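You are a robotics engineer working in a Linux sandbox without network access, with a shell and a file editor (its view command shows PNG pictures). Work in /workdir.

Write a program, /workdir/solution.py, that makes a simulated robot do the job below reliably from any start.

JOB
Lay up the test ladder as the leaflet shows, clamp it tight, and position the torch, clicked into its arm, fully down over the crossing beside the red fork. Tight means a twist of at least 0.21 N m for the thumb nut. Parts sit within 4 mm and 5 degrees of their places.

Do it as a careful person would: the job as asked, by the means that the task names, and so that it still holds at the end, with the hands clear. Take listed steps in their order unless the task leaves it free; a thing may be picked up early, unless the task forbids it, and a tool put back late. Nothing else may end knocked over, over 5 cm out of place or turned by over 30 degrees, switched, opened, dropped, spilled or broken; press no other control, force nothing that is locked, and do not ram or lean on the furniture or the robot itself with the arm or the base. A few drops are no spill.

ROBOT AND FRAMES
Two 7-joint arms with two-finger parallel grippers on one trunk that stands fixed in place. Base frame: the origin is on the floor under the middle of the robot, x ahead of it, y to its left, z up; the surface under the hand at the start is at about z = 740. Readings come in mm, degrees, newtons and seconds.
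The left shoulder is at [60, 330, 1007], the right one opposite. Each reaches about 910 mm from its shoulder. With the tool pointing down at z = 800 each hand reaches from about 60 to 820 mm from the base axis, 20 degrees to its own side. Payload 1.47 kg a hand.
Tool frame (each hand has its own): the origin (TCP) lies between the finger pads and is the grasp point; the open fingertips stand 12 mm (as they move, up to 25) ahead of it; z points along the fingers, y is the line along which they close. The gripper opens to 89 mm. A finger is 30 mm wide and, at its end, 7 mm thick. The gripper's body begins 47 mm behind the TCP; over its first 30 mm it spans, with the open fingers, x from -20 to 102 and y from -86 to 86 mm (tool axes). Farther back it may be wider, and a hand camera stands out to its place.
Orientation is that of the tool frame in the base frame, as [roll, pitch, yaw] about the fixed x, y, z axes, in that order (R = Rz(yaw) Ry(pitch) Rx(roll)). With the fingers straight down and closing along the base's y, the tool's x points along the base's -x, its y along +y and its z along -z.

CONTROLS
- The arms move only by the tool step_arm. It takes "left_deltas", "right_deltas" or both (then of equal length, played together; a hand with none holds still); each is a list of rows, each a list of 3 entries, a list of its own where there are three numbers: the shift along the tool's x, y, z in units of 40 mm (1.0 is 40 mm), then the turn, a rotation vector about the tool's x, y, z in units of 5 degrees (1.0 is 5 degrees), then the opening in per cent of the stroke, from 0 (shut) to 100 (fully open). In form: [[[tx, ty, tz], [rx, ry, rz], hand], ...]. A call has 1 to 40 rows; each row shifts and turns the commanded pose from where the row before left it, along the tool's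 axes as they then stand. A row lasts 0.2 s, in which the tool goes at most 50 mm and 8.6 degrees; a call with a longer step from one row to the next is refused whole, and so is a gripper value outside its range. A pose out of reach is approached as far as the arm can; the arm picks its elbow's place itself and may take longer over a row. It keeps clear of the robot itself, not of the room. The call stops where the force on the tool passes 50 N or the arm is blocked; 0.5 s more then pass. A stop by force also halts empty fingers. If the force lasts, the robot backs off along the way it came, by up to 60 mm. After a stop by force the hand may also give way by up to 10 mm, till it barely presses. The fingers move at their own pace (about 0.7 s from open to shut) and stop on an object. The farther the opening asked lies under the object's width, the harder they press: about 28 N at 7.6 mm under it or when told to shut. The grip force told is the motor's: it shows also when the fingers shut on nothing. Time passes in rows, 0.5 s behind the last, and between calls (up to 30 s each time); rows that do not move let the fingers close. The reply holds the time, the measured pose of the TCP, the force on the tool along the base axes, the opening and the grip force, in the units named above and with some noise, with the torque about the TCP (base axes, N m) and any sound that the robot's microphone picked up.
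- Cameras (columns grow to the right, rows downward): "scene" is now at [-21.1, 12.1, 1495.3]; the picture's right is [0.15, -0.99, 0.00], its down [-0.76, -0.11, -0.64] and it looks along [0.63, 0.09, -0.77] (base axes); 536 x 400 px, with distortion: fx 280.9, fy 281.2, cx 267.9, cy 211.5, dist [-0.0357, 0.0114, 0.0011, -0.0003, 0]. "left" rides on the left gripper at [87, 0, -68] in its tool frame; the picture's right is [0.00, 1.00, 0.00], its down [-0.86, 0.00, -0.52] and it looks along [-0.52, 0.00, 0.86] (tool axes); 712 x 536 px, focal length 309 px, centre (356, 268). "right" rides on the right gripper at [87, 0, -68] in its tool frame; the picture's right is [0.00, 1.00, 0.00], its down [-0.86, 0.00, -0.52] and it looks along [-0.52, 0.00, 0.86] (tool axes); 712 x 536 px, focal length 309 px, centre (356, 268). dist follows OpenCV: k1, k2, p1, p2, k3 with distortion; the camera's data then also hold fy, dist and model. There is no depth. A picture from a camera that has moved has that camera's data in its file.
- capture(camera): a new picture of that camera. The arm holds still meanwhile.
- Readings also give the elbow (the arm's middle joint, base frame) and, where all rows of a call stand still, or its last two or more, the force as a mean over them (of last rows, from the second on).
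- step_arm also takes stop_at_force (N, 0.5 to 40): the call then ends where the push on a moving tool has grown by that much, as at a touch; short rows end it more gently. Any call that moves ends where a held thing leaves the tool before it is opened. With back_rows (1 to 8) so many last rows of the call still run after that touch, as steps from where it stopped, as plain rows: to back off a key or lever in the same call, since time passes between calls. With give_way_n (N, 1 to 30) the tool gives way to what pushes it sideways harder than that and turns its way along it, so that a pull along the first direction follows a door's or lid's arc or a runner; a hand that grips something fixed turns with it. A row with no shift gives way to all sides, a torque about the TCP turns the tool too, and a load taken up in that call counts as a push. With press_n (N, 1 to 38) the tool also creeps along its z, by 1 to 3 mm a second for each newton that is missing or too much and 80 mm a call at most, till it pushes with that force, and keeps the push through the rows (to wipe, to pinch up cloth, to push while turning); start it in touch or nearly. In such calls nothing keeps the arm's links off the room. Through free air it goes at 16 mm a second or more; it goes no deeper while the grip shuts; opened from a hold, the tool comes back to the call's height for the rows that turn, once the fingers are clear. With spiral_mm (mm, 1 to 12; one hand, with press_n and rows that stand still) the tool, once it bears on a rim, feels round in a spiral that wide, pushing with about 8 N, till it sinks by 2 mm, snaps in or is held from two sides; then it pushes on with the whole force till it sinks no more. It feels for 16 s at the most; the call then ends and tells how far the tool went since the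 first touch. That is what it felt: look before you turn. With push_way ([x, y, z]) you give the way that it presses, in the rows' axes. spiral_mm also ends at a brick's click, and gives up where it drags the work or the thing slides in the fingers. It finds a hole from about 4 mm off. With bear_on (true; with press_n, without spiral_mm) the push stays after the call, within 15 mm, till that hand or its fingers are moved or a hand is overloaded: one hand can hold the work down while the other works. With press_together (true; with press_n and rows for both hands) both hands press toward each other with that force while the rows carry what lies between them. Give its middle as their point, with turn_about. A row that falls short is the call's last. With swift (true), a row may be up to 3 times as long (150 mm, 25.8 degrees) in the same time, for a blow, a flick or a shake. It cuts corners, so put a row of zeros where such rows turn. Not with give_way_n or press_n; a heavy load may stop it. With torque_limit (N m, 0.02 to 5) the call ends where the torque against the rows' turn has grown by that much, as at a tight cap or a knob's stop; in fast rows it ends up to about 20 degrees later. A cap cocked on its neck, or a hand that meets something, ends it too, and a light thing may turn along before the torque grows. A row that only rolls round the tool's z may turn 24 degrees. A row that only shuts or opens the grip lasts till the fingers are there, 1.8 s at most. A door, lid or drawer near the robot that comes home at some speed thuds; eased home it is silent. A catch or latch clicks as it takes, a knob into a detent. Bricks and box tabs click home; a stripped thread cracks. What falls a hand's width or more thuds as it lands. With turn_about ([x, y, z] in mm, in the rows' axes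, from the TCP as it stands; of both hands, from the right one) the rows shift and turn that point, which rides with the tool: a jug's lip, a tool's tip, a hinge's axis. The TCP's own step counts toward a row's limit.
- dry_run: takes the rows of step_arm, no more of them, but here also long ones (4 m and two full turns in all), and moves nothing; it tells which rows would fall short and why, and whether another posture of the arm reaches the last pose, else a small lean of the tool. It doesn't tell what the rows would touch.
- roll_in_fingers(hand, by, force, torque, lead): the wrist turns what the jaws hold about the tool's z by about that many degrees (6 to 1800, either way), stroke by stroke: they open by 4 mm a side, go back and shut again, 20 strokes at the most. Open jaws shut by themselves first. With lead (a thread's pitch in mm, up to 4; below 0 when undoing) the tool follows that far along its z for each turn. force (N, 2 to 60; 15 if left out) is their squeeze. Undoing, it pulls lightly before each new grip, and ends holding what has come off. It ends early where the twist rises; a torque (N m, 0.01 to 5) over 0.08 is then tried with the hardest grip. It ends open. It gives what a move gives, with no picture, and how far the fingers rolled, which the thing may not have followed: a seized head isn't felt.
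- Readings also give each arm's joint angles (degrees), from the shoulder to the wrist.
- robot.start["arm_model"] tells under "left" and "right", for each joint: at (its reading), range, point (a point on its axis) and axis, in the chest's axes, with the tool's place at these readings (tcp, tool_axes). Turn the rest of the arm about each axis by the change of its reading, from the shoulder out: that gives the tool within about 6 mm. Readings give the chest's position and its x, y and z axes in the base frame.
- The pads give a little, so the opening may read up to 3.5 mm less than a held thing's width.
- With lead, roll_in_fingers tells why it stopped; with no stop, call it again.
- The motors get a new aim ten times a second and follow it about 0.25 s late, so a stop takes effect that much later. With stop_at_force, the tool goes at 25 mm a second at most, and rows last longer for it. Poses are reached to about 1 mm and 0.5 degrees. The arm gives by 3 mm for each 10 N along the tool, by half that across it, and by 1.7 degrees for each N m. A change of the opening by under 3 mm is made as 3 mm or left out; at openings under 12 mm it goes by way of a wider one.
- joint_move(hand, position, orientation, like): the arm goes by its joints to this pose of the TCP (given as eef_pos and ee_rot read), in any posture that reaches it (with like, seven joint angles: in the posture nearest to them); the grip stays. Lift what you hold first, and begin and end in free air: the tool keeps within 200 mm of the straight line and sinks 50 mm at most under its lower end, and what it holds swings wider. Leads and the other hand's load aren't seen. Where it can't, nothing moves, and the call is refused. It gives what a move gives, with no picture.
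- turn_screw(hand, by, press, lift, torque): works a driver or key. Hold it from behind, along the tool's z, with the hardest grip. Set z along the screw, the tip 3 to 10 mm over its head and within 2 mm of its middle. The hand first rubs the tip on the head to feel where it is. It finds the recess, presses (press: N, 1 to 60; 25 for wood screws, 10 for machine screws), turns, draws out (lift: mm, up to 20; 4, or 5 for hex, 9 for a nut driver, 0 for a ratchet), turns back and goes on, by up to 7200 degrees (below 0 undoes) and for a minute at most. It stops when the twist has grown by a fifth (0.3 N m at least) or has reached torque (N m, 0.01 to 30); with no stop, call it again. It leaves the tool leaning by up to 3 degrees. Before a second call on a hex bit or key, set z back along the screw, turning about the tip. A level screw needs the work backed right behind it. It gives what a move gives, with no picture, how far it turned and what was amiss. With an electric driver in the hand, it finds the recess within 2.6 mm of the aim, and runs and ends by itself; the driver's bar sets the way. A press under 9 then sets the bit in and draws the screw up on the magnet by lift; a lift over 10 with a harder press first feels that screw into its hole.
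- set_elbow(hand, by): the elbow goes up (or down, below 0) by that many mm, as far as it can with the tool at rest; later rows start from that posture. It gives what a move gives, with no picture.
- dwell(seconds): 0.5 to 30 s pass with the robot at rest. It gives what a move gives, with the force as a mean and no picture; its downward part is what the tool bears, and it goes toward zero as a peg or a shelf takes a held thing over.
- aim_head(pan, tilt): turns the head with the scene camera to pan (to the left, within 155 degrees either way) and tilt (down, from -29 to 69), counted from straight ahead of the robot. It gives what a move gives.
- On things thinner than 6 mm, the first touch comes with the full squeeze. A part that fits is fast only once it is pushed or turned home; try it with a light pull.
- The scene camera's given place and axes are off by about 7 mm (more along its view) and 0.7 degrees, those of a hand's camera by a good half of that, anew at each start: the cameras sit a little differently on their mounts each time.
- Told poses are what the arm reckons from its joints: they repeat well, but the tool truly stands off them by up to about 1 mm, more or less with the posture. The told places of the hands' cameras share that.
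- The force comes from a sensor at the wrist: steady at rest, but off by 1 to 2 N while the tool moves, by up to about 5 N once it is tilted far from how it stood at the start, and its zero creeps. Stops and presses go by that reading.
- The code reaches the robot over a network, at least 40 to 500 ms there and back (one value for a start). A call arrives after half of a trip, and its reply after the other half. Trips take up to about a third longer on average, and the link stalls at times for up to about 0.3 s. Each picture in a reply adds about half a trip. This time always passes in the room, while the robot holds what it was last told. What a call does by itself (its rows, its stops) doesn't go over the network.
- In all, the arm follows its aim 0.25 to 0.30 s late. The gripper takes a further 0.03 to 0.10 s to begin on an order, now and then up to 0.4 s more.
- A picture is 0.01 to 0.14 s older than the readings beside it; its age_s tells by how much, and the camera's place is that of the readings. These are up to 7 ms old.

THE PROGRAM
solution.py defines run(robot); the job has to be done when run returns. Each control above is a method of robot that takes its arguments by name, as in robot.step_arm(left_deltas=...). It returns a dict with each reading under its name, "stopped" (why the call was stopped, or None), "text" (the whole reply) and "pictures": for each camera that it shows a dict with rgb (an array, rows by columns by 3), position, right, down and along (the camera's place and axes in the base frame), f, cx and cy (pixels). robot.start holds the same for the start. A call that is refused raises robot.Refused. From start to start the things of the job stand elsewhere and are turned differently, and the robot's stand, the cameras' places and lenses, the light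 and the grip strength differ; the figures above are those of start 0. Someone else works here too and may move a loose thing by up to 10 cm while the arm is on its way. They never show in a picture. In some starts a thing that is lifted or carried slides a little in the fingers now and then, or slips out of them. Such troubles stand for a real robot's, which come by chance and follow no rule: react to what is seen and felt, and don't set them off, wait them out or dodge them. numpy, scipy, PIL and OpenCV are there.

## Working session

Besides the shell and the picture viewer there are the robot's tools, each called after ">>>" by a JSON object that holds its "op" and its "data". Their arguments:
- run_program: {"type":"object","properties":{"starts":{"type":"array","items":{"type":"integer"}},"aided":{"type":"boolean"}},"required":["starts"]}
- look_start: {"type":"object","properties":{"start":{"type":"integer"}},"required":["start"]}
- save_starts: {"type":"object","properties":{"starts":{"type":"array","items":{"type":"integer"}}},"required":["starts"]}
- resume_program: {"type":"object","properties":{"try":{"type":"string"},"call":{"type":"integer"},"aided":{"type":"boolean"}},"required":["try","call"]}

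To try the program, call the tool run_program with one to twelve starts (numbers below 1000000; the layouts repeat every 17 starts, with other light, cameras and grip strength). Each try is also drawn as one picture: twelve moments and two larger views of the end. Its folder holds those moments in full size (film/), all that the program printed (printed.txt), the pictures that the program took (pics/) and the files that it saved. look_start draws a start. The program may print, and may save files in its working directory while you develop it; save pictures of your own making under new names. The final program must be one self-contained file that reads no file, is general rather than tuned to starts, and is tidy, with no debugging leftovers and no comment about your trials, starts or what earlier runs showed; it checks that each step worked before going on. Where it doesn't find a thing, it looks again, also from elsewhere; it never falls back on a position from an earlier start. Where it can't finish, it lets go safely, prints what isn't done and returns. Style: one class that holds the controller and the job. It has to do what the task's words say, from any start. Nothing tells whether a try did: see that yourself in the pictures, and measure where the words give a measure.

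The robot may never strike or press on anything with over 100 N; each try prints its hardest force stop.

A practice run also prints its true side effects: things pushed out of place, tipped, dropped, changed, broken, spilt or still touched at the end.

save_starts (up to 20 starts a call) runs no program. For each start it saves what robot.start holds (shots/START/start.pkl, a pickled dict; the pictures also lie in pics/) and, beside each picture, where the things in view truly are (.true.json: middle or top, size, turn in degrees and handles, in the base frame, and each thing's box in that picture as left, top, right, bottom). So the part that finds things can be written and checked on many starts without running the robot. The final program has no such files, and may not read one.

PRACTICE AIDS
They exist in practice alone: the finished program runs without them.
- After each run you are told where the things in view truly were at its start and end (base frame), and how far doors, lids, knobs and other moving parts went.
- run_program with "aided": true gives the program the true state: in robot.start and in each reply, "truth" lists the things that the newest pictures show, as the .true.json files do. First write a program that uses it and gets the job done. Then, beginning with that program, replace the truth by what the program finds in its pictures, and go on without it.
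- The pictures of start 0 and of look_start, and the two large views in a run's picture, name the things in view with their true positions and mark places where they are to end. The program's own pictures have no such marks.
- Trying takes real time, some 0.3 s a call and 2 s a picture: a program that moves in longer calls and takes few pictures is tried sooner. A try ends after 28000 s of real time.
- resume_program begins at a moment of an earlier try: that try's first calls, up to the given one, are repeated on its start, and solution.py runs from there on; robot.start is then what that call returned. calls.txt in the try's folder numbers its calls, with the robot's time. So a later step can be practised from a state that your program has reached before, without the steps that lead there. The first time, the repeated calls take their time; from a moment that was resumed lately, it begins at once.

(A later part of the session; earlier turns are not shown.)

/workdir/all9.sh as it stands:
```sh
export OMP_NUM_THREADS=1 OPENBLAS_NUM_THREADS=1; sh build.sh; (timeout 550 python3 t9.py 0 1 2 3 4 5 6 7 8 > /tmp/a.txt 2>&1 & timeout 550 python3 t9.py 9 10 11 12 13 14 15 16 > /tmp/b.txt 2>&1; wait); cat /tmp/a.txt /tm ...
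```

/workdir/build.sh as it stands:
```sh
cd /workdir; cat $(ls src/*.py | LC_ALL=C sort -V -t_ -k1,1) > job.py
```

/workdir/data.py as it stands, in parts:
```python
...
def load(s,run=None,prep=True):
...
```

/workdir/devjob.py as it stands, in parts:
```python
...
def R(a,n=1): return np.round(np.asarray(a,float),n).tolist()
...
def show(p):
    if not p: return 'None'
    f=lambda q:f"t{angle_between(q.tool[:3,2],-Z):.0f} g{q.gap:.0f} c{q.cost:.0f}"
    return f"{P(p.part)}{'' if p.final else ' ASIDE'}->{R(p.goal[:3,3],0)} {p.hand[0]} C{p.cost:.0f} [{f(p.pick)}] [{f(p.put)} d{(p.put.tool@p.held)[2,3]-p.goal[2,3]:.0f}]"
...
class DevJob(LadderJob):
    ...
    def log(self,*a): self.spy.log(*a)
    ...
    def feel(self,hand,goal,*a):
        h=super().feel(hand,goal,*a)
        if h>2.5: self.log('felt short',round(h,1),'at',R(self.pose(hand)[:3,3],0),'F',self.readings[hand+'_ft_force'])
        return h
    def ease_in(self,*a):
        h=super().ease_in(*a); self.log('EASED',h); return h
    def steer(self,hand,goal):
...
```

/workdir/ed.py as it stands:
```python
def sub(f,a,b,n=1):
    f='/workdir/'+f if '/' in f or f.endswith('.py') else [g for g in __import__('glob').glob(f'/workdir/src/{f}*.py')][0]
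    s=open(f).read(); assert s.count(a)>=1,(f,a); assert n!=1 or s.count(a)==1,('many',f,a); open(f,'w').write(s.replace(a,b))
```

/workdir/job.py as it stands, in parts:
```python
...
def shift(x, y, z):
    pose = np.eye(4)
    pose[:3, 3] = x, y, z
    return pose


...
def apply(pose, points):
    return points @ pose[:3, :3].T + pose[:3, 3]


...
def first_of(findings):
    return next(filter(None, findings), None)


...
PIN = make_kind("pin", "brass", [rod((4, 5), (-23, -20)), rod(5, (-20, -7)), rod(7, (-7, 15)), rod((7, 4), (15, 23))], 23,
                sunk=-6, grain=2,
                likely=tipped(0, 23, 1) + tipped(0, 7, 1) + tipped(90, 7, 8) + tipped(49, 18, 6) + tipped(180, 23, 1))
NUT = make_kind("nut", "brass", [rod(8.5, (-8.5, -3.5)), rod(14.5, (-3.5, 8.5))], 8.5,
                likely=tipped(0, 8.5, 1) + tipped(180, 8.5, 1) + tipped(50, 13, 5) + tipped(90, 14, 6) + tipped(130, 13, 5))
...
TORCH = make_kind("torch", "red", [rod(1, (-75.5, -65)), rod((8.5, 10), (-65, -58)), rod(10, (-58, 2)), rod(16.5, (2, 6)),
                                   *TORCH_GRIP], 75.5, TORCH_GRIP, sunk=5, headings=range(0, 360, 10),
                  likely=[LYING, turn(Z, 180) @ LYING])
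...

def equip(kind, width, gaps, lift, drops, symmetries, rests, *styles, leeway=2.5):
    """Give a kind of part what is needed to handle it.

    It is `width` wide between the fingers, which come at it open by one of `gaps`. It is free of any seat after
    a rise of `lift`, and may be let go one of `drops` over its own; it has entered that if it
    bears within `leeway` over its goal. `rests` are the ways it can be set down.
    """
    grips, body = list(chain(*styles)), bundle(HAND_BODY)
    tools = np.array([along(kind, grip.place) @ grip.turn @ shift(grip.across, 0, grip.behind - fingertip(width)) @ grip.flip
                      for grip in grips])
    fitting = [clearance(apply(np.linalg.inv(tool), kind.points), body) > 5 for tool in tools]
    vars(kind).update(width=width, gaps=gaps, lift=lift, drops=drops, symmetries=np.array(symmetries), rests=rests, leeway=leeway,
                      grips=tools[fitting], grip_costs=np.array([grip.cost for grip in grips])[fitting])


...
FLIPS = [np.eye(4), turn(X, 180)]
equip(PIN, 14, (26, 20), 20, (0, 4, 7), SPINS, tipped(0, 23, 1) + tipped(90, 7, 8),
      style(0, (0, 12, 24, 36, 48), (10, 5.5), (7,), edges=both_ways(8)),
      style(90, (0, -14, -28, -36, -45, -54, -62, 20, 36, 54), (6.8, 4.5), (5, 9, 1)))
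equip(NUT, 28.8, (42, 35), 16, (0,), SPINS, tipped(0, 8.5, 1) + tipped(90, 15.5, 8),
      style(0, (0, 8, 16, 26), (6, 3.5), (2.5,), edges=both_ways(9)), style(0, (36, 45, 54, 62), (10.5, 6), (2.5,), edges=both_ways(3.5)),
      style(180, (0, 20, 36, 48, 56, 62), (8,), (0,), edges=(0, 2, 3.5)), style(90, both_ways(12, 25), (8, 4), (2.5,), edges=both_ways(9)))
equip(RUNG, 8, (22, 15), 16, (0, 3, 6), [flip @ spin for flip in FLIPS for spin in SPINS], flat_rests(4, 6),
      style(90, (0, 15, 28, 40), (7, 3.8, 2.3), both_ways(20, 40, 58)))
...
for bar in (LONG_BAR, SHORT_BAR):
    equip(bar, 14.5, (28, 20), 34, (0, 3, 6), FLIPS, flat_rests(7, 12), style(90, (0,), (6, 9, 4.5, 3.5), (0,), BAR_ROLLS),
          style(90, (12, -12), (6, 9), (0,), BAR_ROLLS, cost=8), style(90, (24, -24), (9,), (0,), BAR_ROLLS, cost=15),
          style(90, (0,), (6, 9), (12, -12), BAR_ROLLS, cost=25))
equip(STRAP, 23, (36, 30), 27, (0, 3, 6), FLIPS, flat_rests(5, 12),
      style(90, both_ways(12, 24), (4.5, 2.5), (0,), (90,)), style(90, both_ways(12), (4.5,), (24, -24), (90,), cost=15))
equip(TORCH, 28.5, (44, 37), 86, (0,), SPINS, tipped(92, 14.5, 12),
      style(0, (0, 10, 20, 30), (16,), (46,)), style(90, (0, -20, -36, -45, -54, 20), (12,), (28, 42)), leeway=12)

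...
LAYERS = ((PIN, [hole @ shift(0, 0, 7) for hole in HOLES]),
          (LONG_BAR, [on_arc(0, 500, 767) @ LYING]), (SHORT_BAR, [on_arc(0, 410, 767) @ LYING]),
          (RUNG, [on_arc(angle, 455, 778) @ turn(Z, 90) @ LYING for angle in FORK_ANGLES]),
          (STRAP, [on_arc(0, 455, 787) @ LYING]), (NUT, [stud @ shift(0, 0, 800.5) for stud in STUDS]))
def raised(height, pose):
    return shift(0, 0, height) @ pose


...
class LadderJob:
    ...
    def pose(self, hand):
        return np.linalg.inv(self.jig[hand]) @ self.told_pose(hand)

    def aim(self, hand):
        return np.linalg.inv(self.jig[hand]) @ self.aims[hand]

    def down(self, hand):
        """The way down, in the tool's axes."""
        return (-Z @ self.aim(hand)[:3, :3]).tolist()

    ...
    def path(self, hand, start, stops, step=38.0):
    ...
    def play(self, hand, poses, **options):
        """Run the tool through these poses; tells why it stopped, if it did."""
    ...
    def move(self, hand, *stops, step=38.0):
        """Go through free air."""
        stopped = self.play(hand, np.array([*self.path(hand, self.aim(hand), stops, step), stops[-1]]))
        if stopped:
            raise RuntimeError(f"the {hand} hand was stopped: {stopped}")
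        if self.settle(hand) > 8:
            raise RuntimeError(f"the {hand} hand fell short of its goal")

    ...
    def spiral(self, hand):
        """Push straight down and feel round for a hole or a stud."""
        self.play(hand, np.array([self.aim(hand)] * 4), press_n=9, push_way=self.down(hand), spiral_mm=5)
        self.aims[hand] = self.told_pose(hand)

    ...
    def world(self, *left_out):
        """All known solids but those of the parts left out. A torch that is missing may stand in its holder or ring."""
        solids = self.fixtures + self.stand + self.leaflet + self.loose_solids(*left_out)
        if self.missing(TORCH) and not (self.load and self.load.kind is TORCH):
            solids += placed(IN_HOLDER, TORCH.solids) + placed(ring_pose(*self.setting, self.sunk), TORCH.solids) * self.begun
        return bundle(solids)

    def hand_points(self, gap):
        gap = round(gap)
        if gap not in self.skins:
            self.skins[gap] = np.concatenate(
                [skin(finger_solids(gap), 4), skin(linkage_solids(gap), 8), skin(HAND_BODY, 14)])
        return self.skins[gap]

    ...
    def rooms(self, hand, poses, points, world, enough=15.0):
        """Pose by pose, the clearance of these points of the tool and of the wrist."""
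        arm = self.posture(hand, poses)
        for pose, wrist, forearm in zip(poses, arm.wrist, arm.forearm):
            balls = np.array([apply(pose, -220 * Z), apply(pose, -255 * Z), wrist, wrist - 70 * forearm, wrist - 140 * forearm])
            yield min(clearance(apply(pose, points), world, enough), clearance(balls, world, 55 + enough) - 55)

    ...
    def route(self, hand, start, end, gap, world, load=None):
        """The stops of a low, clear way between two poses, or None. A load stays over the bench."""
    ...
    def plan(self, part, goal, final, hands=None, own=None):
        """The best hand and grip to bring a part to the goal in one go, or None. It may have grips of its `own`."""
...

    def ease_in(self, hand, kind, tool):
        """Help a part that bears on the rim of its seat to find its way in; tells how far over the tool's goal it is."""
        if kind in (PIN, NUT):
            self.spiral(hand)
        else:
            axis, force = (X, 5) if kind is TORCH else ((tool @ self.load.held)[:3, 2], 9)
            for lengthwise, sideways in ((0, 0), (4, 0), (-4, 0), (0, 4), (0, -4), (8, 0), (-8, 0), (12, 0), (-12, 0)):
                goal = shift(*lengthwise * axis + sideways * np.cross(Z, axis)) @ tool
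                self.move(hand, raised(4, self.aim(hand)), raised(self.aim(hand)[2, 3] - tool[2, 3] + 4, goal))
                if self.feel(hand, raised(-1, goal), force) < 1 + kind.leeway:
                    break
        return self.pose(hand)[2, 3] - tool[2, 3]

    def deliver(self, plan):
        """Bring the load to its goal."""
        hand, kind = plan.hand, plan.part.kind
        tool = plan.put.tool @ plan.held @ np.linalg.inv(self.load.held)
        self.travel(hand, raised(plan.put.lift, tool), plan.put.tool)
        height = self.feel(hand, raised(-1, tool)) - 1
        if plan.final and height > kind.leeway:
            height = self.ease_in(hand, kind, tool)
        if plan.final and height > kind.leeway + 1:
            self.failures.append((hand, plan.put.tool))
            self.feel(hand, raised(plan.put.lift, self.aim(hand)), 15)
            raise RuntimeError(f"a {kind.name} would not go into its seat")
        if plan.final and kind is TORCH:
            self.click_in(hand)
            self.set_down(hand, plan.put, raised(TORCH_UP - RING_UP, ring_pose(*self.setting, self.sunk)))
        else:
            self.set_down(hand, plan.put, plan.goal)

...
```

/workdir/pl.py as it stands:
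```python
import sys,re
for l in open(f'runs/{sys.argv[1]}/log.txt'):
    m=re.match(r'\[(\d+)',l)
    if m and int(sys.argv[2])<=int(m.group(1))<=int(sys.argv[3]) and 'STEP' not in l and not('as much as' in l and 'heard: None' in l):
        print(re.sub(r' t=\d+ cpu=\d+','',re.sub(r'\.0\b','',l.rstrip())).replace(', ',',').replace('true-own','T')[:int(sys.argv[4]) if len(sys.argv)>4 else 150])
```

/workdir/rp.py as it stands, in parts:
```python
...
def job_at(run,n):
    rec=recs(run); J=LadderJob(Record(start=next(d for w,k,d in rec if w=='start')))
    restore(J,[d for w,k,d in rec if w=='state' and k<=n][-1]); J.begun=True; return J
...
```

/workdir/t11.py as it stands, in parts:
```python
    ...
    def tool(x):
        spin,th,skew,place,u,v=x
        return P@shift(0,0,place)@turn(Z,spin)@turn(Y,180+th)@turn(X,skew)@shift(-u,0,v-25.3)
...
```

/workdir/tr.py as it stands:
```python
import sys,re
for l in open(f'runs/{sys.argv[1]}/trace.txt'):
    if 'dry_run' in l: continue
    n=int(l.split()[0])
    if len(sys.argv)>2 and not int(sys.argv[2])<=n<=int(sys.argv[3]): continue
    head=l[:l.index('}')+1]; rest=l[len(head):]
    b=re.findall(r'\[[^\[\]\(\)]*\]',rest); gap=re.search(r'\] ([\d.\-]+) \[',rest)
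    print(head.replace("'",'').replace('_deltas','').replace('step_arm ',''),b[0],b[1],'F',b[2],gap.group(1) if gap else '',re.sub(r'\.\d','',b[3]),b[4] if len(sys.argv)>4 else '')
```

```bash
cd /workdir; python3 - <<'E'
from ed import sub
sub('h_','''    def ease_in(self, hand, kind, tool):
        """Help a part that bears on the rim of its seat to find its way in; tells how far over the tool's goal it is."""
        if kind in (PIN, NUT):
            self.spiral(hand)
        else:
            axis, force = (X, 5) if kind is TORCH else ((tool @ self.load.held)[:3, 2], 9)
            for lengthwise, sideways in ((0, 0), (4, 0), (-4, 0), (0, 4), (0, -4), (8, 0), (-8, 0), (12, 0), (-12, 0)):
                goal = shift(*lengthwise * axis + sideways * np.cross(Z, axis)) @ tool
                self.move(hand, raised(4, self.aim(hand)), raised(self.aim(hand)[2, 3] - tool[2, 3] + 4, goal))
                if self.feel(hand, raised(-1, goal), force) < 1 + kind.leeway:
                    break
        return self.pose(hand)[2, 3] - tool[2, 3]
''','''    def ease_in(self, hand, kind, tool, enough):
        """Help a part that bears on the rim of its seat to find its way in, till the tool is down to this height."""
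        if kind in (PIN, NUT):
            return self.spiral(hand)
        axis, force = (X, 5) if kind is TORCH else ((tool @ self.load.held)[:3, 2], 9)
        for lengthwise, sideways in ((0, 0), (4, 0), (-4, 0), (0, 4), (0, -4), (8, 0), (-8, 0), (12, 0), (-12, 0)):
            goal, above = shift(*lengthwise * axis + sideways * np.cross(Z, axis)) @ tool, raised(4, self.aim(hand))
            stops = [above, raised(above[2, 3] - goal[2, 3], goal)]
            self.play(hand, self.path(hand, self.aim(hand), stops, 4.0), stop_at_force=12)
            self.feel(hand, raised(-1, goal), force)
            if self.pose(hand)[2, 3] < enough:
                break
''')
sub('h_','''        height = self.feel(hand, raised(-1, tool)) - 1
        if plan.final and height > kind.leeway:
            height = self.ease_in(hand, kind, tool)
        if plan.final and height > kind.leeway + 1:
''','''        self.feel(hand, raised(-1, tool))
        drop = (plan.put.tool @ plan.held - plan.goal)[2, 3]
        enough = tool[2, 3] + max(2.5, kind.leeway - drop)
        if plan.final and self.pose(hand)[2, 3] > enough:
            self.ease_in(hand, kind, tool, enough)
        if plan.final and self.pose(hand)[2, 3] > enough + 1:
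''')
sub('a3','''def equip(kind, width, gaps, lift, drops, symmetries, rests, *styles, leeway=2.5):''','''def equip(kind, width, gaps, lift, drops, leeway, symmetries, rests, *styles):''')
sub('a3','''    a rise of `lift`, and may be let go one of `drops` over its own; it has entered that if it
    bears within `leeway` over its goal. `rests` are the ways it can be set down.''','''    a rise of `lift`, and may be let go one of `drops` over its own. It has entered that if it bears within
    `leeway` over it, for it may have slid in the fingers. `rests` are the ways it can be set down.''')
sub('a3','(26, 20), 20, (0, 4, 7), ','(26, 20), 20, (0, 4, 7), 7, ')
sub('a3','(42, 35), 16, (0,), ','(42, 35), 16, (0,), 2.5, ')
sub('a3','(22, 15), 16, (0, 3, 6), ','(22, 15), 16, (0, 3, 6), 6, ')
sub('a3','(28, 20), 34, (0, 3, 6), ','(28, 20), 34, (0, 3, 6), 8, ')
sub('a3','(36, 30), 27, (0, 3, 6), ','(36, 30), 27, (0, 3, 6), 10, ')
sub('a3','(44, 37), 86, (0,), ','(44, 37), 86, (0,), 35, ')
sub('a3',', (28, 42)), leeway=12)',', (28, 42)))')
sub('./devjob.py','''        h=super().ease_in(*a); self.log('EASED',h); return h''','''        h=self.pose(a[0])[2,3]-a[2][2,3]; super().ease_in(*a); self.log('EASED',round(h,1),'->',round(self.pose(a[0])[2,3]-a[2][2,3],1))''')
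E
sh build.sh; python3 pl.py 032_start26 748 860 150; python3 tr.py 032_start26 762 772 | cut -c1-150;  python3 pl.py 032_start20 150 220 150
```

```text
[748] ring True [89.1,62] 0 [19.4,-95.6]
[748] PLAN torch[141,-150,837]z[0,0,1]->[19,-96,903] l C0 [t0 g44 c0] [t0 g44 c0 d0]
[754] confirm torch[141,-150,837]z[0,-0,1] sc 0.92 moved 0.4 [751,754] T [-0.2,0.2,0.1] tilt 0 yaw -90
[759] took torch[141,-150,837]z[0,-0,1]->[19,-96,903] l C0 [t0 g44 c0] [t0 g44 c0 d0] gap 28.8
[762] in hand  gap 28.8 x [-0.52,0.86,-0]
[764] felt short 20.6 at [20,-96,978] F [0.9,-0.8,-1.6]
[767] felt short 20.4 at [19,-95,978] F [0.5,-1.1,-1.5]
[770] felt short 20.6 at [23,-95,978] F [0.3,-0.7,-1.5]
[773] felt short 20.8 at [15,-96,978] F [0.3,-1,-1.4]
[776] felt short 20.9 at [19,-92,978] F [1.4,-1.9,-1.5]
[779] felt short 20.8 at [19,-98,978] F [0.3,-0.1,-1.6]
[782] felt short 20.9 at [27,-97,978] F [0.4,-0.3,-1]
[785] felt short 20.6 at [11,-96,978] F [0.5,-1.1,-1.4]
[788] felt short 20.6 at [31,-95,978] F [0.7,-0.3,-1.2]
[791] felt short 21 at [8,-96,978] F [0.8,-1.5,-1.3]
[791] EASED 19.94767463505616
[792] SETBACK a torch would not go into its seat < deliver carry_out carry_out work_on mount_torch
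[795] in hand T [1.6,-1.8,-20.3] tilt 2 yaw -86 gap 28.8 x [-0.54,0.84,0]
[797] felt short 42.6 at [141,-150,912] F [0.3,-0.7,-1.6]
[803] confirm torch[141,-150,836]z[0,-0,1] sc 0.96 moved 20.6 [800,803] T [0.2,0.1,0.3] tilt 0 yaw -85
[809] ring True [85.9,62.7] 0 [10.2,-97.5]
[809] DRAG from [85.9,62.7] [89.2,62.2] 1
[815] steered [18.8,-95,910] -> [19.6,-95.1,909.8] goal [19.6,-95.4] aim [20.2,-95.7,909.5] [-1.4,1.8,1.5]
[817] dragged [89.2,62.4]
[823] ring True [89.2,62.5] 0 [19.7,-95.1]
[823] PLAN torch[141,-150,836]z[0,-0,1]->[20,-95,903] l C1 [t0 g44 c0] [t0 g44 c1 d0]
[829] confirm torch[142,-150,836]z[-0,-0,1] sc 0.88 moved 0.3 [826,829]
[834] took torch[142,-150,836]z[-0,-0,1]->[20,-95,903] l C0 [t0 g44 c0] [t0 g44 c0 d0] gap 28.8
[837] in hand  gap 28.8 x [-0.19,0.98,0]
[839]    step_arm stopped: stopped in row 14 (left hand): the force on the tool changed by as much as was asked; the commanded pose now lies on the ro
[840] felt short 29.1 at [23,-94,916] F [0.8,-0.5,-1.8]
[843] steered [23.3,-93.8,916.1] -> [19,-94.6,916.3] goal [19.3,-95.2] aim [18.8,-95.7,916.1] [3.3,0.4,-1.4]
[849] confirm torch[19,-95,861]z[0,-0,1] sc 0.86 moved 0.5 [846,849]
[851] END ['torch[19,-95,861]z[0,-0,1]']
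763 t=1435.0 {left: 22, stop_at_force: 4.5} [463.7, 434.2, 978.1] [180.0, 0.2, 121.0] F [1.3, -1.1, -1.6] 28.8 [6, -11, -19, 126, -4, 64, 109] 
764 t=1436.3 {left: 11, stop_at_force: 4.5} [463.9, 434.2, 978.1] [-179.9, 0.1, 121.0] F [0.9, -0.8, -1.6] 28.8 [6, -11, -19, 126, -4, 64, 109] 
765 t=1437.5 {left: 3} [463.7, 435.0, 982.1] [-180.0, 0.3, 120.5] F [0.7, -1.6, -1.8] 28.8 [6, -11, -19, 125, -3, 64, 109] 
766 t=1438.8 {left: 7, stop_at_force: 5} [463.4, 434.7, 977.9] [-180.0, 0.2, 120.5] F [1.2, -1.3, -1.8] 28.8 [6, -11, -19, 126, -3, 64, 109] 
767 t=1440.1 {left: 11, stop_at_force: 5} [463.5, 434.7, 977.9] [-179.9, 0.2, 120.5] F [0.5, -1.1, -1.5] 28.8 [6, -11, -19, 126, -3, 64, 109] 
768 t=1441.3 {left: 3} [466.5, 435.1, 981.8] [179.8, 0.1, 121.0] F [-1.3, -0.8, -2.0] 28.8 [6, -10, -19, 125, -3, 64, 109] 
769 t=1442.5 {left: 7, stop_at_force: 5} [467.7, 435.2, 978.2] [179.6, 0.2, 121.0] F [0.2, -0.6, -1.9] 28.8 [6, -10, -19, 125, -3, 63, 109] 
770 t=1444.1 {left: 11, stop_at_force: 5} [467.7, 435.1, 978.1] [179.6, 0.2, 121.0] F [0.3, -0.7, -1.5] 28.8 [6, -10, -19, 125, -3, 63, 109] 
771 t=1445.2 {left: 3} [459.9, 434.1, 982.3] [179.9, 0.0, 121.0] F [2.0, -2.0, -0.9] 28.8 [5, -12, -19, 126, -4, 64, 110] 
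772 t=1446.5 {left: 7, stop_at_force: 5} [459.5, 434.2, 978.3] [-180.0, -0.2, 121.0] F [1.0, -1.6, -1.3] 28.8 [5, -11, -19, 126, -4, 64, 110] 
[152] confirm pin[-58,101,767]z[0,-0,1]S sc 0.91 moved 0.6 [149,152] T [-1.2,-0.3,-0.6] tilt 0 yaw -47
[152] PLAN pin[155,-225,763]z[0,-0,1]->[-58,-101,767] l C11 [t0 g26 c4] [t0 g24 c1 d0]
[158] confirm pin[155,-225,763]z[0,0,1] sc 0.94 moved 0.3 [155,158] T [-0.6,0.8,-0.7] tilt 0 yaw -100
[158] route left [158,-217,793] [-51,-99,809] 5.3s None
[158] SETBACK there is no clear way for a pin < approach carry_out carry_out work_on advance
[158] PLAN pin[155,-225,763]z[0,0,1]->[-58,-101,767] l C20 [t0 g26 c12] [t0 g24 c2 d0]
[164] confirm pin[156,-225,763]z[-0,0,1] sc 0.93 moved 0.8 [161,164] T [-1.2,0.3,-0.7] tilt 0 yaw -100
[164] route left [151,-218,793] [-50,-102,809] 4.1s None
[164] SETBACK there is no clear way for a pin < approach carry_out carry_out work_on advance
[164] PLAN pin[156,-225,763]z[-0,0,1]->[-58,-101,767] l C41 [t0 g26 c31] [t0 g24 c4 d0]
[170] confirm pin[155,-225,763]z[0,0,1] sc 0.96 moved 0.9 [167,170] T [-0.5,0.8,-0.7] tilt 0 yaw -100
[170] route left [158,-218,793] [-51,-105,809] 4.2s None
[170] SETBACK there is no clear way for a pin < approach carry_out carry_out work_on advance
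[170] PLAN pin[155,-225,763]z[0,0,1]->[-58,-101,767] l C50 [t0 g26 c39] [t0 g24 c5 d0]
[176] confirm pin[155,-225,763]z[0,0,1] sc 0.94 moved 0.7 [173,176] T [-0.9,0.3,-0.7] tilt 0 yaw -100
[176] route left [150,-219,793] [-54,-108,809] 4.6s None
[176] SETBACK there is no clear way for a pin < approach carry_out carry_out work_on advance
[176] PLAN pin[155,-225,763]z[0,0,1]->[-58,-101,767] l C85 [t0 g26 c68] [t0 g24 c11 d4]
[182] confirm pin[155,-225,763]z[0,0,1] sc 0.95 moved 0.5 [179,182] T [-0.7,0.8,-0.7] tilt 0 yaw -100
[182] route left [158,-218,793] [-56,-93,813] 4.0s 5
[187] took pin[155,-225,763]z[0,0,1]->[-58,-101,767] l C76 [t0 g26 c60] [t0 g24 c9 d4] gap 13.6
[187] route left [158,-218,793] [-56,-93,814] 4.0s 5
[190] in hand T [-0.9,1.1,-0.6] tilt 0 yaw -92 gap 13.6 x [0.24,0.97,0]
[197] confirm pin[-58,-101,767]z[-0,0,1]S sc 0.95 moved 1 [194,197] T [-1.9,-0.8,-0.5] tilt 0 yaw -89
[197] PLAN pin[110,-121,758]z[0.74,-0.01,0.67] ASIDE->[116,-480,763] l C62 [t13 g26 c13] [t54 g24 c27 d0]
[203] confirm pin[110,-120,758]z[0.71,-0.01,0.7] sc 0.79 moved 1.4 [200,203] T [-0.8,-0.7,-0.7] tilt 49 yaw -123
[208] took pin[110,-120,758]z[0.71,-0.01,0.7] ASIDE->[116,-480,763] l C51 [t9 g20 c15] [t54 g24 c29 d0] gap 13.6
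[211] in hand T [-0.5,0.2,-0.6] tilt 3 yaw -71 gap 13.6 x [0.29,0.51,0.81]
[219] confirm pin[117,-481,763]z[-0,-0,1] sc 0.85 moved 1.6 [215,219] T [-1.2,0.3,-0.4] tilt 0 yaw -72
[219] PLAN pin[117,-481,763]z[-0,-0,1]->[-0,-115,767] l C3 [t0 g26 c0] [t0 g24 c3 d0]
```

```bash
cd /workdir; python3 - <<'E'
from ed import sub
sub('c_','''    def route(self, hand, start, end, gap, world, load=None):
        """The stops of a low, clear way between two poses, or None. A load stays over the bench."""
        ends, points, margin, growth, front = np.array([start, end]), self.hand_points(gap), 12.0, 0.07, -np.inf
        if load:
            points = np.concatenate([points, apply(load.held, load.kind.points)])
            margin, growth, front = 14 + 0.07 * load.kind.half, 0.12, min(*ends[:, 0, 3], -140) - 3
''','''    def route(self, hand, start, end, gap, world, load=None):
        """The stops of a clear way between two poses, roomy if can be; or None."""
        return first_of(self.passage(hand, start, end, gap, world, load, growth) for growth in (0.12 if load else 0.07, 0.04))

    def passage(self, hand, start, end, gap, world, load, growth):
        """A low way whose clearance grows at this rate with the distance from its ends. A load stays over the bench."""
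        ends, points, margin, front = np.array([start, end]), self.hand_points(gap), 12.0, -np.inf
        if load:
            points = np.concatenate([points, apply(load.held, load.kind.points)])
            margin, front = 14 + 0.07 * load.kind.half, min(*ends[:, 0, 3], -140) - 3
''')
E
sh build.sh; cat > t29.py <<'E'
from rp import *
J=job_at('032_start20',152)
part=next(p for p in J.parts if p.kind is PIN and abs(p.pose[1,3]+225)<3)
for k in range(3):
    plan=J.plan(part,LAYERS[0][1][3],True); print(show(plan))
    ends=[raised(s.lift,s.tool) for s in (plan.pick,plan.put)]
    for g in (.12,.07,.04):
        t=time.time(); r=J.passage('left',*ends,14,J.world(part),Record(kind=PIN,held=plan.held),g); print(g,r and [R(s[:3,3],0) for s in r],round(time.time()-t,1))
    pts=J.hand_points(14); print([round(x,1) for x in J.rooms('left',np.array([raised(h,ends[0]) for h in range(0,220,15)]),pts,J.world(part),30)])
    J.failures+=[('left',plan.pick.tool),('left',plan.put.tool)]
E
python3 t29.py
```

```text
pin[155.0, -225.0, 763.0]z[0.0, -0.0, 1.0]->[-58.0, -101.0, 767.0] l C11 [t0 g26 c4] [t0 g24 c1 d0]
0.12 [[168.0, -215.0, 816.0], [173.0, -228.0, 864.0], [137.0, -190.0, 1068.0], [-53.0, -107.0, 809.0]] 6.6
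0.07 [[166.0, -214.0, 842.0], [22.0, -173.0, 987.0], [-53.0, -107.0, 809.0]] 2.5
0.04 [[157.0, -193.0, 935.0], [-19.0, -205.0, 925.0], [-53.0, -107.0, 809.0]] 1.5
[np.float64(4.9), np.float64(4.9), np.float64(4.9), np.float64(4.9), np.float64(6.1), np.float64(13.6), np.float64(17.9), np.float64(18.1), np.float64(19.8), np.float64(28.9), np.float64(30.0), np.float64(30.0), np.float64(30.0), np.float64(30.0), np.float64(30.0)]
pin[155.0, -225.0, 763.0]z[0.0, -0.0, 1.0]->[-58.0, -101.0, 767.0] l C18 [t0 g26 c10] [t0 g24 c1 d0]
0.12 None 5.6
0.07 [[150.0, -219.0, 949.0], [-51.0, -104.0, 949.0], [-51.0, -104.0, 809.0]] 0.1
0.04 [[150.0, -219.0, 949.0], [-51.0, -104.0, 949.0], [-51.0, -104.0, 809.0]] 0.1
[np.float64(5.4), np.float64(7.5), np.float64(7.6), np.float64(8.3), np.float64(8.8), np.float64(10.3), np.float64(11.3), np.float64(12.4), np.float64(13.4), np.float64(17.4), np.float64(26.8), np.float64(30.0), np.float64(30.0), np.float64(30.0), np.float64(30.0)]
pin[155.0, -225.0, 763.0]z[0.0, -0.0, 1.0]->[-58.0, -101.0, 767.0] l C41 [t0 g26 c34] [t0 g24 c1 d0]
0.12 [[165.0, -217.0, 817.0], [174.0, -231.0, 864.0], [196.0, -170.0, 969.0], [137.0, -24.0, 910.0], [-50.0, -102.0, 809.0]] 2.3
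0.07 [[148.0, -203.0, 870.0], [18.0, -154.0, 950.0], [-50.0, -102.0, 809.0]] 1.6
0.04 [[162.0, -212.0, 817.0], [169.0, -228.0, 835.0], [143.0, -205.0, 936.0], [32.0, -189.0, 942.0], [-50.0, -102.0, 809.0]] 2.0
[np.float64(4.9), np.float64(4.9), np.float64(4.9), np.float64(4.9), np.float64(6.1), np.float64(13.6), np.float64(17.9), np.float64(18.1), np.float64(19.8), np.float64(28.9), np.float64(30.0), np.float64(30.0), np.float64(30.0), np.float64(30.0), np.float64(30.0)]
```

```bash
cd /workdir; python3 - <<'E'
from ed import sub
sub('c_','(0.12 if load else 0.07, 0.04)','(0.12 if load else 0.07, 0.05)')
E
sh all9.sh
```

```text
0 19 moves 10 s
   long bar[4.0, 447.0, 747.0]z[-0.98, 0.2, 0.0]->[29.0, 0.0, 767.0] l C52 [t8 g20 c14] [t8 g19 c29 d0] 0s
1 18 moves 9 s

2 19 moves 11 s
   long bar[-25.0, 465.0, 748.0]z[0.99, -0.17, 0.04]->[29.0, 0.0, 767.0] l C38 [t6 g28 c3] [t8 g19 c26 d0] 0s
3 23 moves 12 s
   pin[110.0, -120.0, 758.0]z[0.74, -0.0, 0.67] ASIDE->[116.0, -480.0, 763.0] l C65 [t13 g26 c15] [t54 g24 c26 d0] 3s
   long bar[-5.0, 400.0, 759.0]z[1.0, 0.0, -0.0]->[29.0, 0.0, 767.0] l C82 [t14 g28 c35] [t14 g19 c31 d3] 0s
   lose short bar[-64.0, 455.0, 747.0]z[-0.98, -0.17, 0.0] 0s
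   NUDGE short bar[-64.0, 455.0, 747.0]z[-0.98, -0.17, 0.0] gap 20 [-95.0, 0.0, 0.0] left at [-189.0, 449.0, 769.0] z[0.02, 0.14, -0.99] 0s
   short bar[-159.0, 455.0, 747.0]z[-0.98, -0.17, 0.0]->[-61.0, 0.0, 767.0] l C71 [t13 g20 c33] [t13 g19 c23 d0] 0s
4 20 moves 7 s
   pin[-180.0, 2.0, 747.0]z[-1.0, -0.02, -0.01]->[-0.0, -115.0, 767.0] r C72 [t55 g26 c35] [t36 g24 c15 d4] 1s
5 19 moves 8 s

6 22 moves 100 s
   pin[-45.0, 246.0, 747.0]z[-0.06, 1.0, -0.03] ASIDE->[-140.0, -240.0, 763.0] l C99 [t30 g26 c11] [t62 g24 c46 d0] 3s
   lose pin[110.0, -170.0, 759.0]z[0.75, 0.03, 0.66] 3s
     improvise [0. 0.] False [-1.0, -0.2, -1.0] [10.8, 176.4, 107.1, 10.9, 2.3] 22s
     improvise [ 2. 90.] True [-1.0, -1.2, 0.1] [10.0, 182.0, 108.6, 9.7, 1.9] 21s
   STAND [ 2. 90.] 59s
     improvise [ 2. 90.] True [-1.0, -1.2, 0.1] [10.0, 182.0, 108.6, 9.7, 1.9] 22s
   OWN [0.38, 0.05, -0.92]
   pin[110.0, -170.0, 759.0]z[0.75, 0.03, 0.66] ASIDE->[-140.0, -520.0, 747.0] l C161 [t23 g20 c23] [t23 g18 c13 d0] 83s
   pin[-140.0, -520.0, 747.0]z[0.71, 0.71, 0.0]->[-0.0, -115.0, 767.0] r C73 [t36 g26 c13] [t54 g24 c45 d7] 1s
7 21 moves 25 s
   pin[152.0, -287.0, 763.0]z[0.0, 0.0, 1.0] ASIDE->[68.0, -480.0, 763.0] r C81 [t36 g26 c21] [t36 g24 c10 d0] 10s
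   long bar[-13.0, 387.0, 759.0]z[-1.0, -0.09, 0.0]->[29.0, 0.0, 767.0] l C40 [t0 g28 c3] [t0 g19 c29 d0] 0s
8 19 moves 8 s
   long bar[29.0, 422.0, 762.0]z[-1.0, -0.04, 0.0]->[29.0, 0.0, 767.0] l C46 [t28 g28 c7] [t0 g19 c31 d0] 0s
9 23 moves 23 s
   pin[146.0, -247.0, 763.0]z[0.0, -0.0, 1.0]->[-0.0, -115.0, 767.0] l C79 [t36 g26 c45] [t36 g24 c20 d0] 3s
   lose long bar[-4.0, 479.0, 747.0]z[-0.91, 0.42, -0.0] 0s
   NUDGE long bar[-4.0, 479.0, 747.0]z[-0.91, 0.42, -0.0] gap 0 [-95.0, 0.0, 0.0] left at [-7.0, 477.0, 783.0] z[0.56, 0.32, -0.77] 1s
   long bar[-99.0, 479.0, 747.0]z[-0.91, 0.42, -0.0] ASIDE->[148.0, -520.0, 747.0] l C85 [t8 g28 c19] [t8 g24 c7 d0] 2s
   short bar[-38.0, 355.0, 763.0]z[1.0, -0.04, -0.03]->[-61.0, 0.0, 767.0] l C45 [t17 g28 c7] [t8 g19 c28 d0] 1s
10 20 moves 8 s

11 22 moves 113 s
   pin[-70.0, 243.0, 746.0]z[0.07, 1.0, -0.01] ASIDE->[-156.0, -240.0, 763.0] l C93 [t37 g26 c13] [t54 g24 c33 d0] 2s
   lose nut[118.0, -215.0, 753.0]z[0.71, 0.03, 0.7] 1s
     improvise [0. 0.] False [-0.9, -1.0, -0.8] [4.8, 167.4, 194.6, 8.6, 4.7] 25s
     improvise [ 2. 90.] False [0.0, -0.3, -0.1] [5.5, 32.9, 219.6, 10.6, 4.0] 27s
     improvise [45. 50.] True [-2.7, -0.3, -2.4] [6.1, 39.8, 226.0, 11.5, 3.4] 21s
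   STAND [45. 50.] 81s
     improvise [45. 50.] True [-2.7, -0.3, -2.4] [6.1, 39.8, 226.0, 11.5, 3.4] 20s
   OWN [-0.13, 0.46, -0.88]
   nut[118.0, -215.0, 753.0]z[0.71, 0.03, 0.7] ASIDE->[-172.0, 60.0, 748.0] r C118 [t28 g42 c34] [t46 g39 c15 d0] 102s
12 19 moves 5 s

13 20 moves 23 s
   lose nut[128.0, -225.0, 749.0]z[-0.0, 0.0, 1.0] 5s
   STAND [ 2. 90.] 7s
   nut[128.0, -225.0, 749.0]z[-0.0, 0.0, 1.0]->[-46.0, -163.0, 808.0] r C31 [t8 g42 c13] [t8 g39 c2 d0] 10s
   torch[208.0, 15.0, 756.0]z[0.66, -0.75, -0.02] ASIDE->[148.0, -440.0, 754.0] r C107 [t21 g44 c32] [t18 g44 c5 d0] 0s
14 20 moves 12 s
   nut[34.0, -40.0, 769.0]z[-0.0, 0.0, 1.0] ASIDE->[-172.0, -140.0, 748.0] l C74 [t0 g35 c13] [t0 g39 c7 d0] 1s
   pin[206.0, -177.0, 763.0]z[-0.0, -0.0, 1.0]->[-0.0, -115.0, 767.0] l C93 [t54 g26 c45] [t54 g24 c42 d7] 2s
   long bar[68.0, 375.0, 762.0]z[-1.0, 0.04, 0.01]->[29.0, 0.0, 767.0] l C49 [t29 g28 c8] [t12 g19 c31 d0] 0s
   short bar[-53.0, 312.0, 759.0]z[-1.0, -0.01, -0.0]->[-61.0, 0.0, 767.0] l C46 [t0 g20 c15] [t0 g19 c29 d0] 0s
   nut[75.0, 248.0, 749.0]z[-0.0, 0.0, -1.0] ASIDE->[-140.0, -500.0, 756.0] l C192 [t56 g42 c30] [t34 g39 c11 d0] 1s
15 21 moves 36 s
   lose nut[47.0, 25.0, 769.0]z[0.0, -0.0, 1.0] 1s
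     improvise [0. 0.] True [-3.3, -3.3, -3.3] [4.5, 262.1, 180.0, -11.0, 4.4] 14s
   OWN [0.0, 0.0, -1.0]
   nut[47.0, 25.0, 769.0]z[0.0, -0.0, 1.0] ASIDE->[-172.0, -180.0, 748.0] l C71 [t0 g42 c12] [t0 g39 c3 d0] 22s
16 23 moves 50 s
   long bar[11.0, 445.0, 748.0]z[-0.94, -0.33, 0.05] ASIDE->[4.0, 460.0, 747.0] l C83 [t3 g28 c3] [t13 g24 c9 d3] 1s
   short bar[-4.0, 340.0, 759.0]z[1.0, 0.0, -0.0]->[-61.0, 0.0, 767.0] l C39 [t8 g28 c4] [t8 g19 c26 d0] 0s
   lose nut[17.0, -348.0, 759.0]z[-0.4, 0.73, -0.56] 7s
   NUDGE nut[17.0, -348.0, 759.0]z[-0.4, 0.73, -0.56] gap 0 [-82.3, 47.5, 0.0] left at [15.0, -352.0, 802.0] z[0.32, 0.56, -0.77] 31s
   nut[-65.0, -301.0, 759.0]z[-0.4, 0.73, -0.56] ASIDE->[-60.0, -500.0, 756.0] r C152 [t26 g42 c14] [t16 g39 c4 d0] 0s
```

```bash
cd /workdir && cat solution.py && cat devjob.py && wc -l src/*.py job.py && ls runs | tail -15
```

```text
import sys; sys.path.insert(0,'/workdir')
import devjob
def run(robot): devjob.main(robot)
"""Development subclass: logs everything, keeps states for resuming."""
from dev import *
import os, gc
KN={k.name:k for k,_ in STOCK}
TN={'locating pin':PIN,'thumb nut':NUT,'ladder rung':RUNG,'long curved bar':LONG_BAR,'short curved bar':SHORT_BAR,'clamp strap':STRAP,'tacking torch':TORCH}
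SEATS=[s for _,ss in LAYERS for s in ss]
def R(a,n=1): return np.round(np.asarray(a,float),n).tolist()
def mid(kind,pose):
    q=kind.points; return apply(pose,(q.min(0)+q.max(0))/2)
def P(part): return f"{part.kind.name}{R(part.pose[:3,3],0)}z{R(part.pose[:3,2],2)}{'S' if part.seat is not None else ''}"
def show(p):
    if not p: return 'None'
    f=lambda q:f"t{angle_between(q.tool[:3,2],-Z):.0f} g{q.gap:.0f} c{q.cost:.0f}"
    return f"{P(p.part)}{'' if p.final else ' ASIDE'}->{R(p.goal[:3,3],0)} {p.hand[0]} C{p.cost:.0f} [{f(p.pick)}] [{f(p.put)} d{(p.put.tool@p.held)[2,3]-p.goal[2,3]:.0f}]"
SKIP=('undone','patience','robot','fixtures','skins','parts','tight','inspected','load','spy','meta')
def state(J):
    d={k:v for k,v in vars(J).items() if k not in SKIP}
    d['readings']={k:v for k,v in J.readings.items() if k not in('pictures','truth')}
    idx=lambda s:next((i for i,t in enumerate(SEATS) if t is s),None)
    d['_parts']=[({k:v for k,v in vars(p).items() if k not in('kind','seat')},p.kind.name,idx(p.seat)) for p in J.parts]
    d['_tight']=[idx(s) for s in J.tight]; d['_inspected']=getattr(J.inspected,'name',None)
    return d
def restore(J,d):
    vars(J).update({k:v for k,v in d.items() if k[0]!='_'})
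    J.parts=[Record(**r,kind=KN[n],seat=None if i is None else SEATS[i]) for r,n,i in d['_parts']]
    J.tight=[SEATS[i] for i in d['_tight']]; J.inspected=KN.get(d['_inspected'])
def records(run):
    out=[]
    with open(f'/workdir/runs/{run}/meta.pkl','rb') as f:
        while True:
            try: out.append(pickle.load(f))
            except (EOFError,pickle.UnpicklingError): return out
class DevJob(LadderJob):
    resumed=False
    def __init__(self,spy):
        self.spy=spy; self.meta=open('meta.pkl','wb'); super().__init__(spy)
        self.keep('start',{k:v for k,v in spy.start.items() if k!='pictures'})
    def keep(self,what,d): pickle.dump((what,self.spy.n,d),self.meta); self.meta.flush()
    def log(self,*a): self.spy.log(*a)
    def true(self,kind,pose,hand=None):
        T=self.spy.truth; L=T['things'] if isinstance(T,dict) else (T or [])
        inv=np.linalg.inv(self.jig[hand or self.spy.hand]); c=mid(kind,pose)
        C=[(apply(inv,np.array(t['centre'],float))-c,t) for t in L if TN.get(t['name']) is kind]
        if not C: return ''
        d,t=min(C,key=lambda x:np.linalg.norm(x[0])); return f"true-own {R(d)} tilt {t.get('tilt')} yaw {t.get('yaw')}"
    def look(self,hand):
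        v=super().look(hand); self.spy.hand=hand; v.n=self.spy.n
        self.keep('view',dict(hand=hand,gap=v.gap,tool=v.tool,truth=self.spy.truth,load=self.load and (self.load.kind.name,self.load.held))); return v
    def calibrate(self,h,v,r):
        x=super().calibrate(h,v,r); self.log('cal',h,len(v),round(x,2),R(self.jig[h][:3,3]),R(turn_vector(self.jig[h]),2),R(self.mounts[h][:3,3]),R(turn_vector(self.mounts[h]),2)); return x
    def measure_ring(self,views):
        ok=super().measure_ring(views); self.log('ring',ok,R(self.setting),R(self.sunk),R(ring_pose(*self.setting)[:2,3])); return ok
    def route(self,*a,**k):
        t=time.process_time(); s=super().route(*a,**k); t=time.process_time()-t
        if t>1.5 or not s: self.log('route',a[0],R(a[1][:3,3],0),R(a[2][:3,3],0),f'{t:.1f}s',s and len(s))
        return s
    def detect(self,views):
        old=list(self.parts); super().detect(views)
        self.log('detect',len(views),'views:',*[P(p)+f'{p.score:.2f}' for p in self.parts if not any(p is o for o in old)],'missing',{k.name:self.missing(k) for k,_ in STOCK if self.missing(k)})
    def measure(self,views,guesses,*l):
        self.spy.last=super().measure(views,guesses,*l); return self.spy.last
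    def confirm(self,part,views,*a,**k):
        before=part.pose; self.spy.last=Record(score=9,pose=before); ok=super().confirm(part,views,*a,**k); f=self.spy.last
        self.log('confirm' if ok else 'NOT CONFIRMED',P(part),f'sc {f.score:.2f} moved {misplacement(part.kind,before,f.pose):.1f}',[v and v.n for v in views],self.true(part.kind,f.pose)); return ok
    def step(self):
        gc.collect(); self.keep('state',state(self)); self.log('STEP'); return super().step()
    def carry_out(self,plan):
        self.log('PLAN',show(plan)); return super().carry_out(plan)
    def take(self,plan):
        super().take(plan); self.log('took',show(plan),'gap',self.gap(plan.hand))
    def travel(self,hand,*a):
        super().travel(hand,*a)
        if self.load and self.spy.peek:
            v=self.look(hand); L=self.load; self.log('in hand',self.true(L.kind,self.pose(hand)@L.held),'gap',self.gap(hand),'x',R(self.pose(hand)[:3,0],2))
    def feel(self,hand,goal,*a):
        h=super().feel(hand,goal,*a)
        if h>2.5: self.log('felt short',round(h,1),'at',R(self.pose(hand)[:3,3],0),'F',self.readings[hand+'_ft_force'])
        return h
    def ease_in(self,*a):
        h=self.pose(a[0])[2,3]-a[2][2,3]; super().ease_in(*a); self.log('EASED',round(h,1),'->',round(self.pose(a[0])[2,3]-a[2][2,3],1))
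    def steer(self,hand,goal):
        a=self.pose(hand); super().steer(hand,goal); self.log('steered',R(a[:3,3]),'->',R(self.pose(hand)[:3,3]),'goal',R(goal[:2,3]),'aim',R(self.aim(hand)[:3,3]),self.readings[hand+'_ft_force'])
    def drag(self,*a):
        self.log('DRAG from',R(self.setting),R(a[0]),len(a)); super().drag(*a); self.log('dragged',R(self.setting))
    def improvise(self,*a):
        r=super().improvise(*a); self.log('IMPROVISE',P(a[0]),bool(r)); return r
    def lose(self,part):
        self.log('lose',P(part)); super().lose(part)
    def nudge(self,p):
        self.log('NUDGE',P(p.part),'gap',p.gap,'way',R(p.way,0),p.hand,R(p.tool[:3,3],0),R(p.tool[:3,2],2)); super().nudge(p)
    def tighten(self,nut):
        self.log('TIGHTEN',P(nut)); super().tighten(nut)
    def attempt(self,action,*a):
        def logged(*a):
            try: action(*a)
            except (RuntimeError,self.robot.Refused) as e:
                self.log('SETBACK',e,'<',*[f.name for f in traceback.extract_tb(e.__traceback__)[::-1][:5]]); raise
        return super().attempt(logged,*a)
def main(robot,resume=None,peek=True,cls=DevJob,setbacks=12,until=None,steps=150):
    job.MOST_STEPS=steps
    job.MOST_SETBACKS=setbacks
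    spy=Spy(robot); spy.peek=peek; spy.hand='left'
    if resume:
        rec=records(resume[0]); spy.start=next(d for w,n,d in rec if w=='start'); spy.n=resume[1]
    J=cls(spy)
    if until: J.undone=lambda:["x"]*bool(J.free_seats(KN[until]))
    if resume:
        restore(J,next(d for w,n,d in rec if w=='state' and n==resume[1])); J.begun=True
    try: J.run()
    except Exception:
        spy.log(traceback.format_exc()); print('CRASH',traceback.format_exc()[-300:])
    J.keep('state',state(J)); spy.log('END',[P(p) for p in J.parts if p.seat is None])
   288 src/a1_head.py
    57 src/a2_kinds.py
   139 src/a3_grips.py
   147 src/b1_view.py
   185 src/b2_colour.py
   304 src/c_move.py
   144 src/d_look.py
    20 src/e_survey.py
   108 src/f_find.py
    57 src/f_track.py
   246 src/g_plan.py
   288 src/h_handle.py
    99 src/i_job.py
  2082 job.py
  4164 total
028_start6
028_start8
029_start16
030_start3
031_start3
032_start17
032_start19
032_start20
032_start21
032_start22
032_start24
032_start26
032_start27
032_start29
032_start33
```

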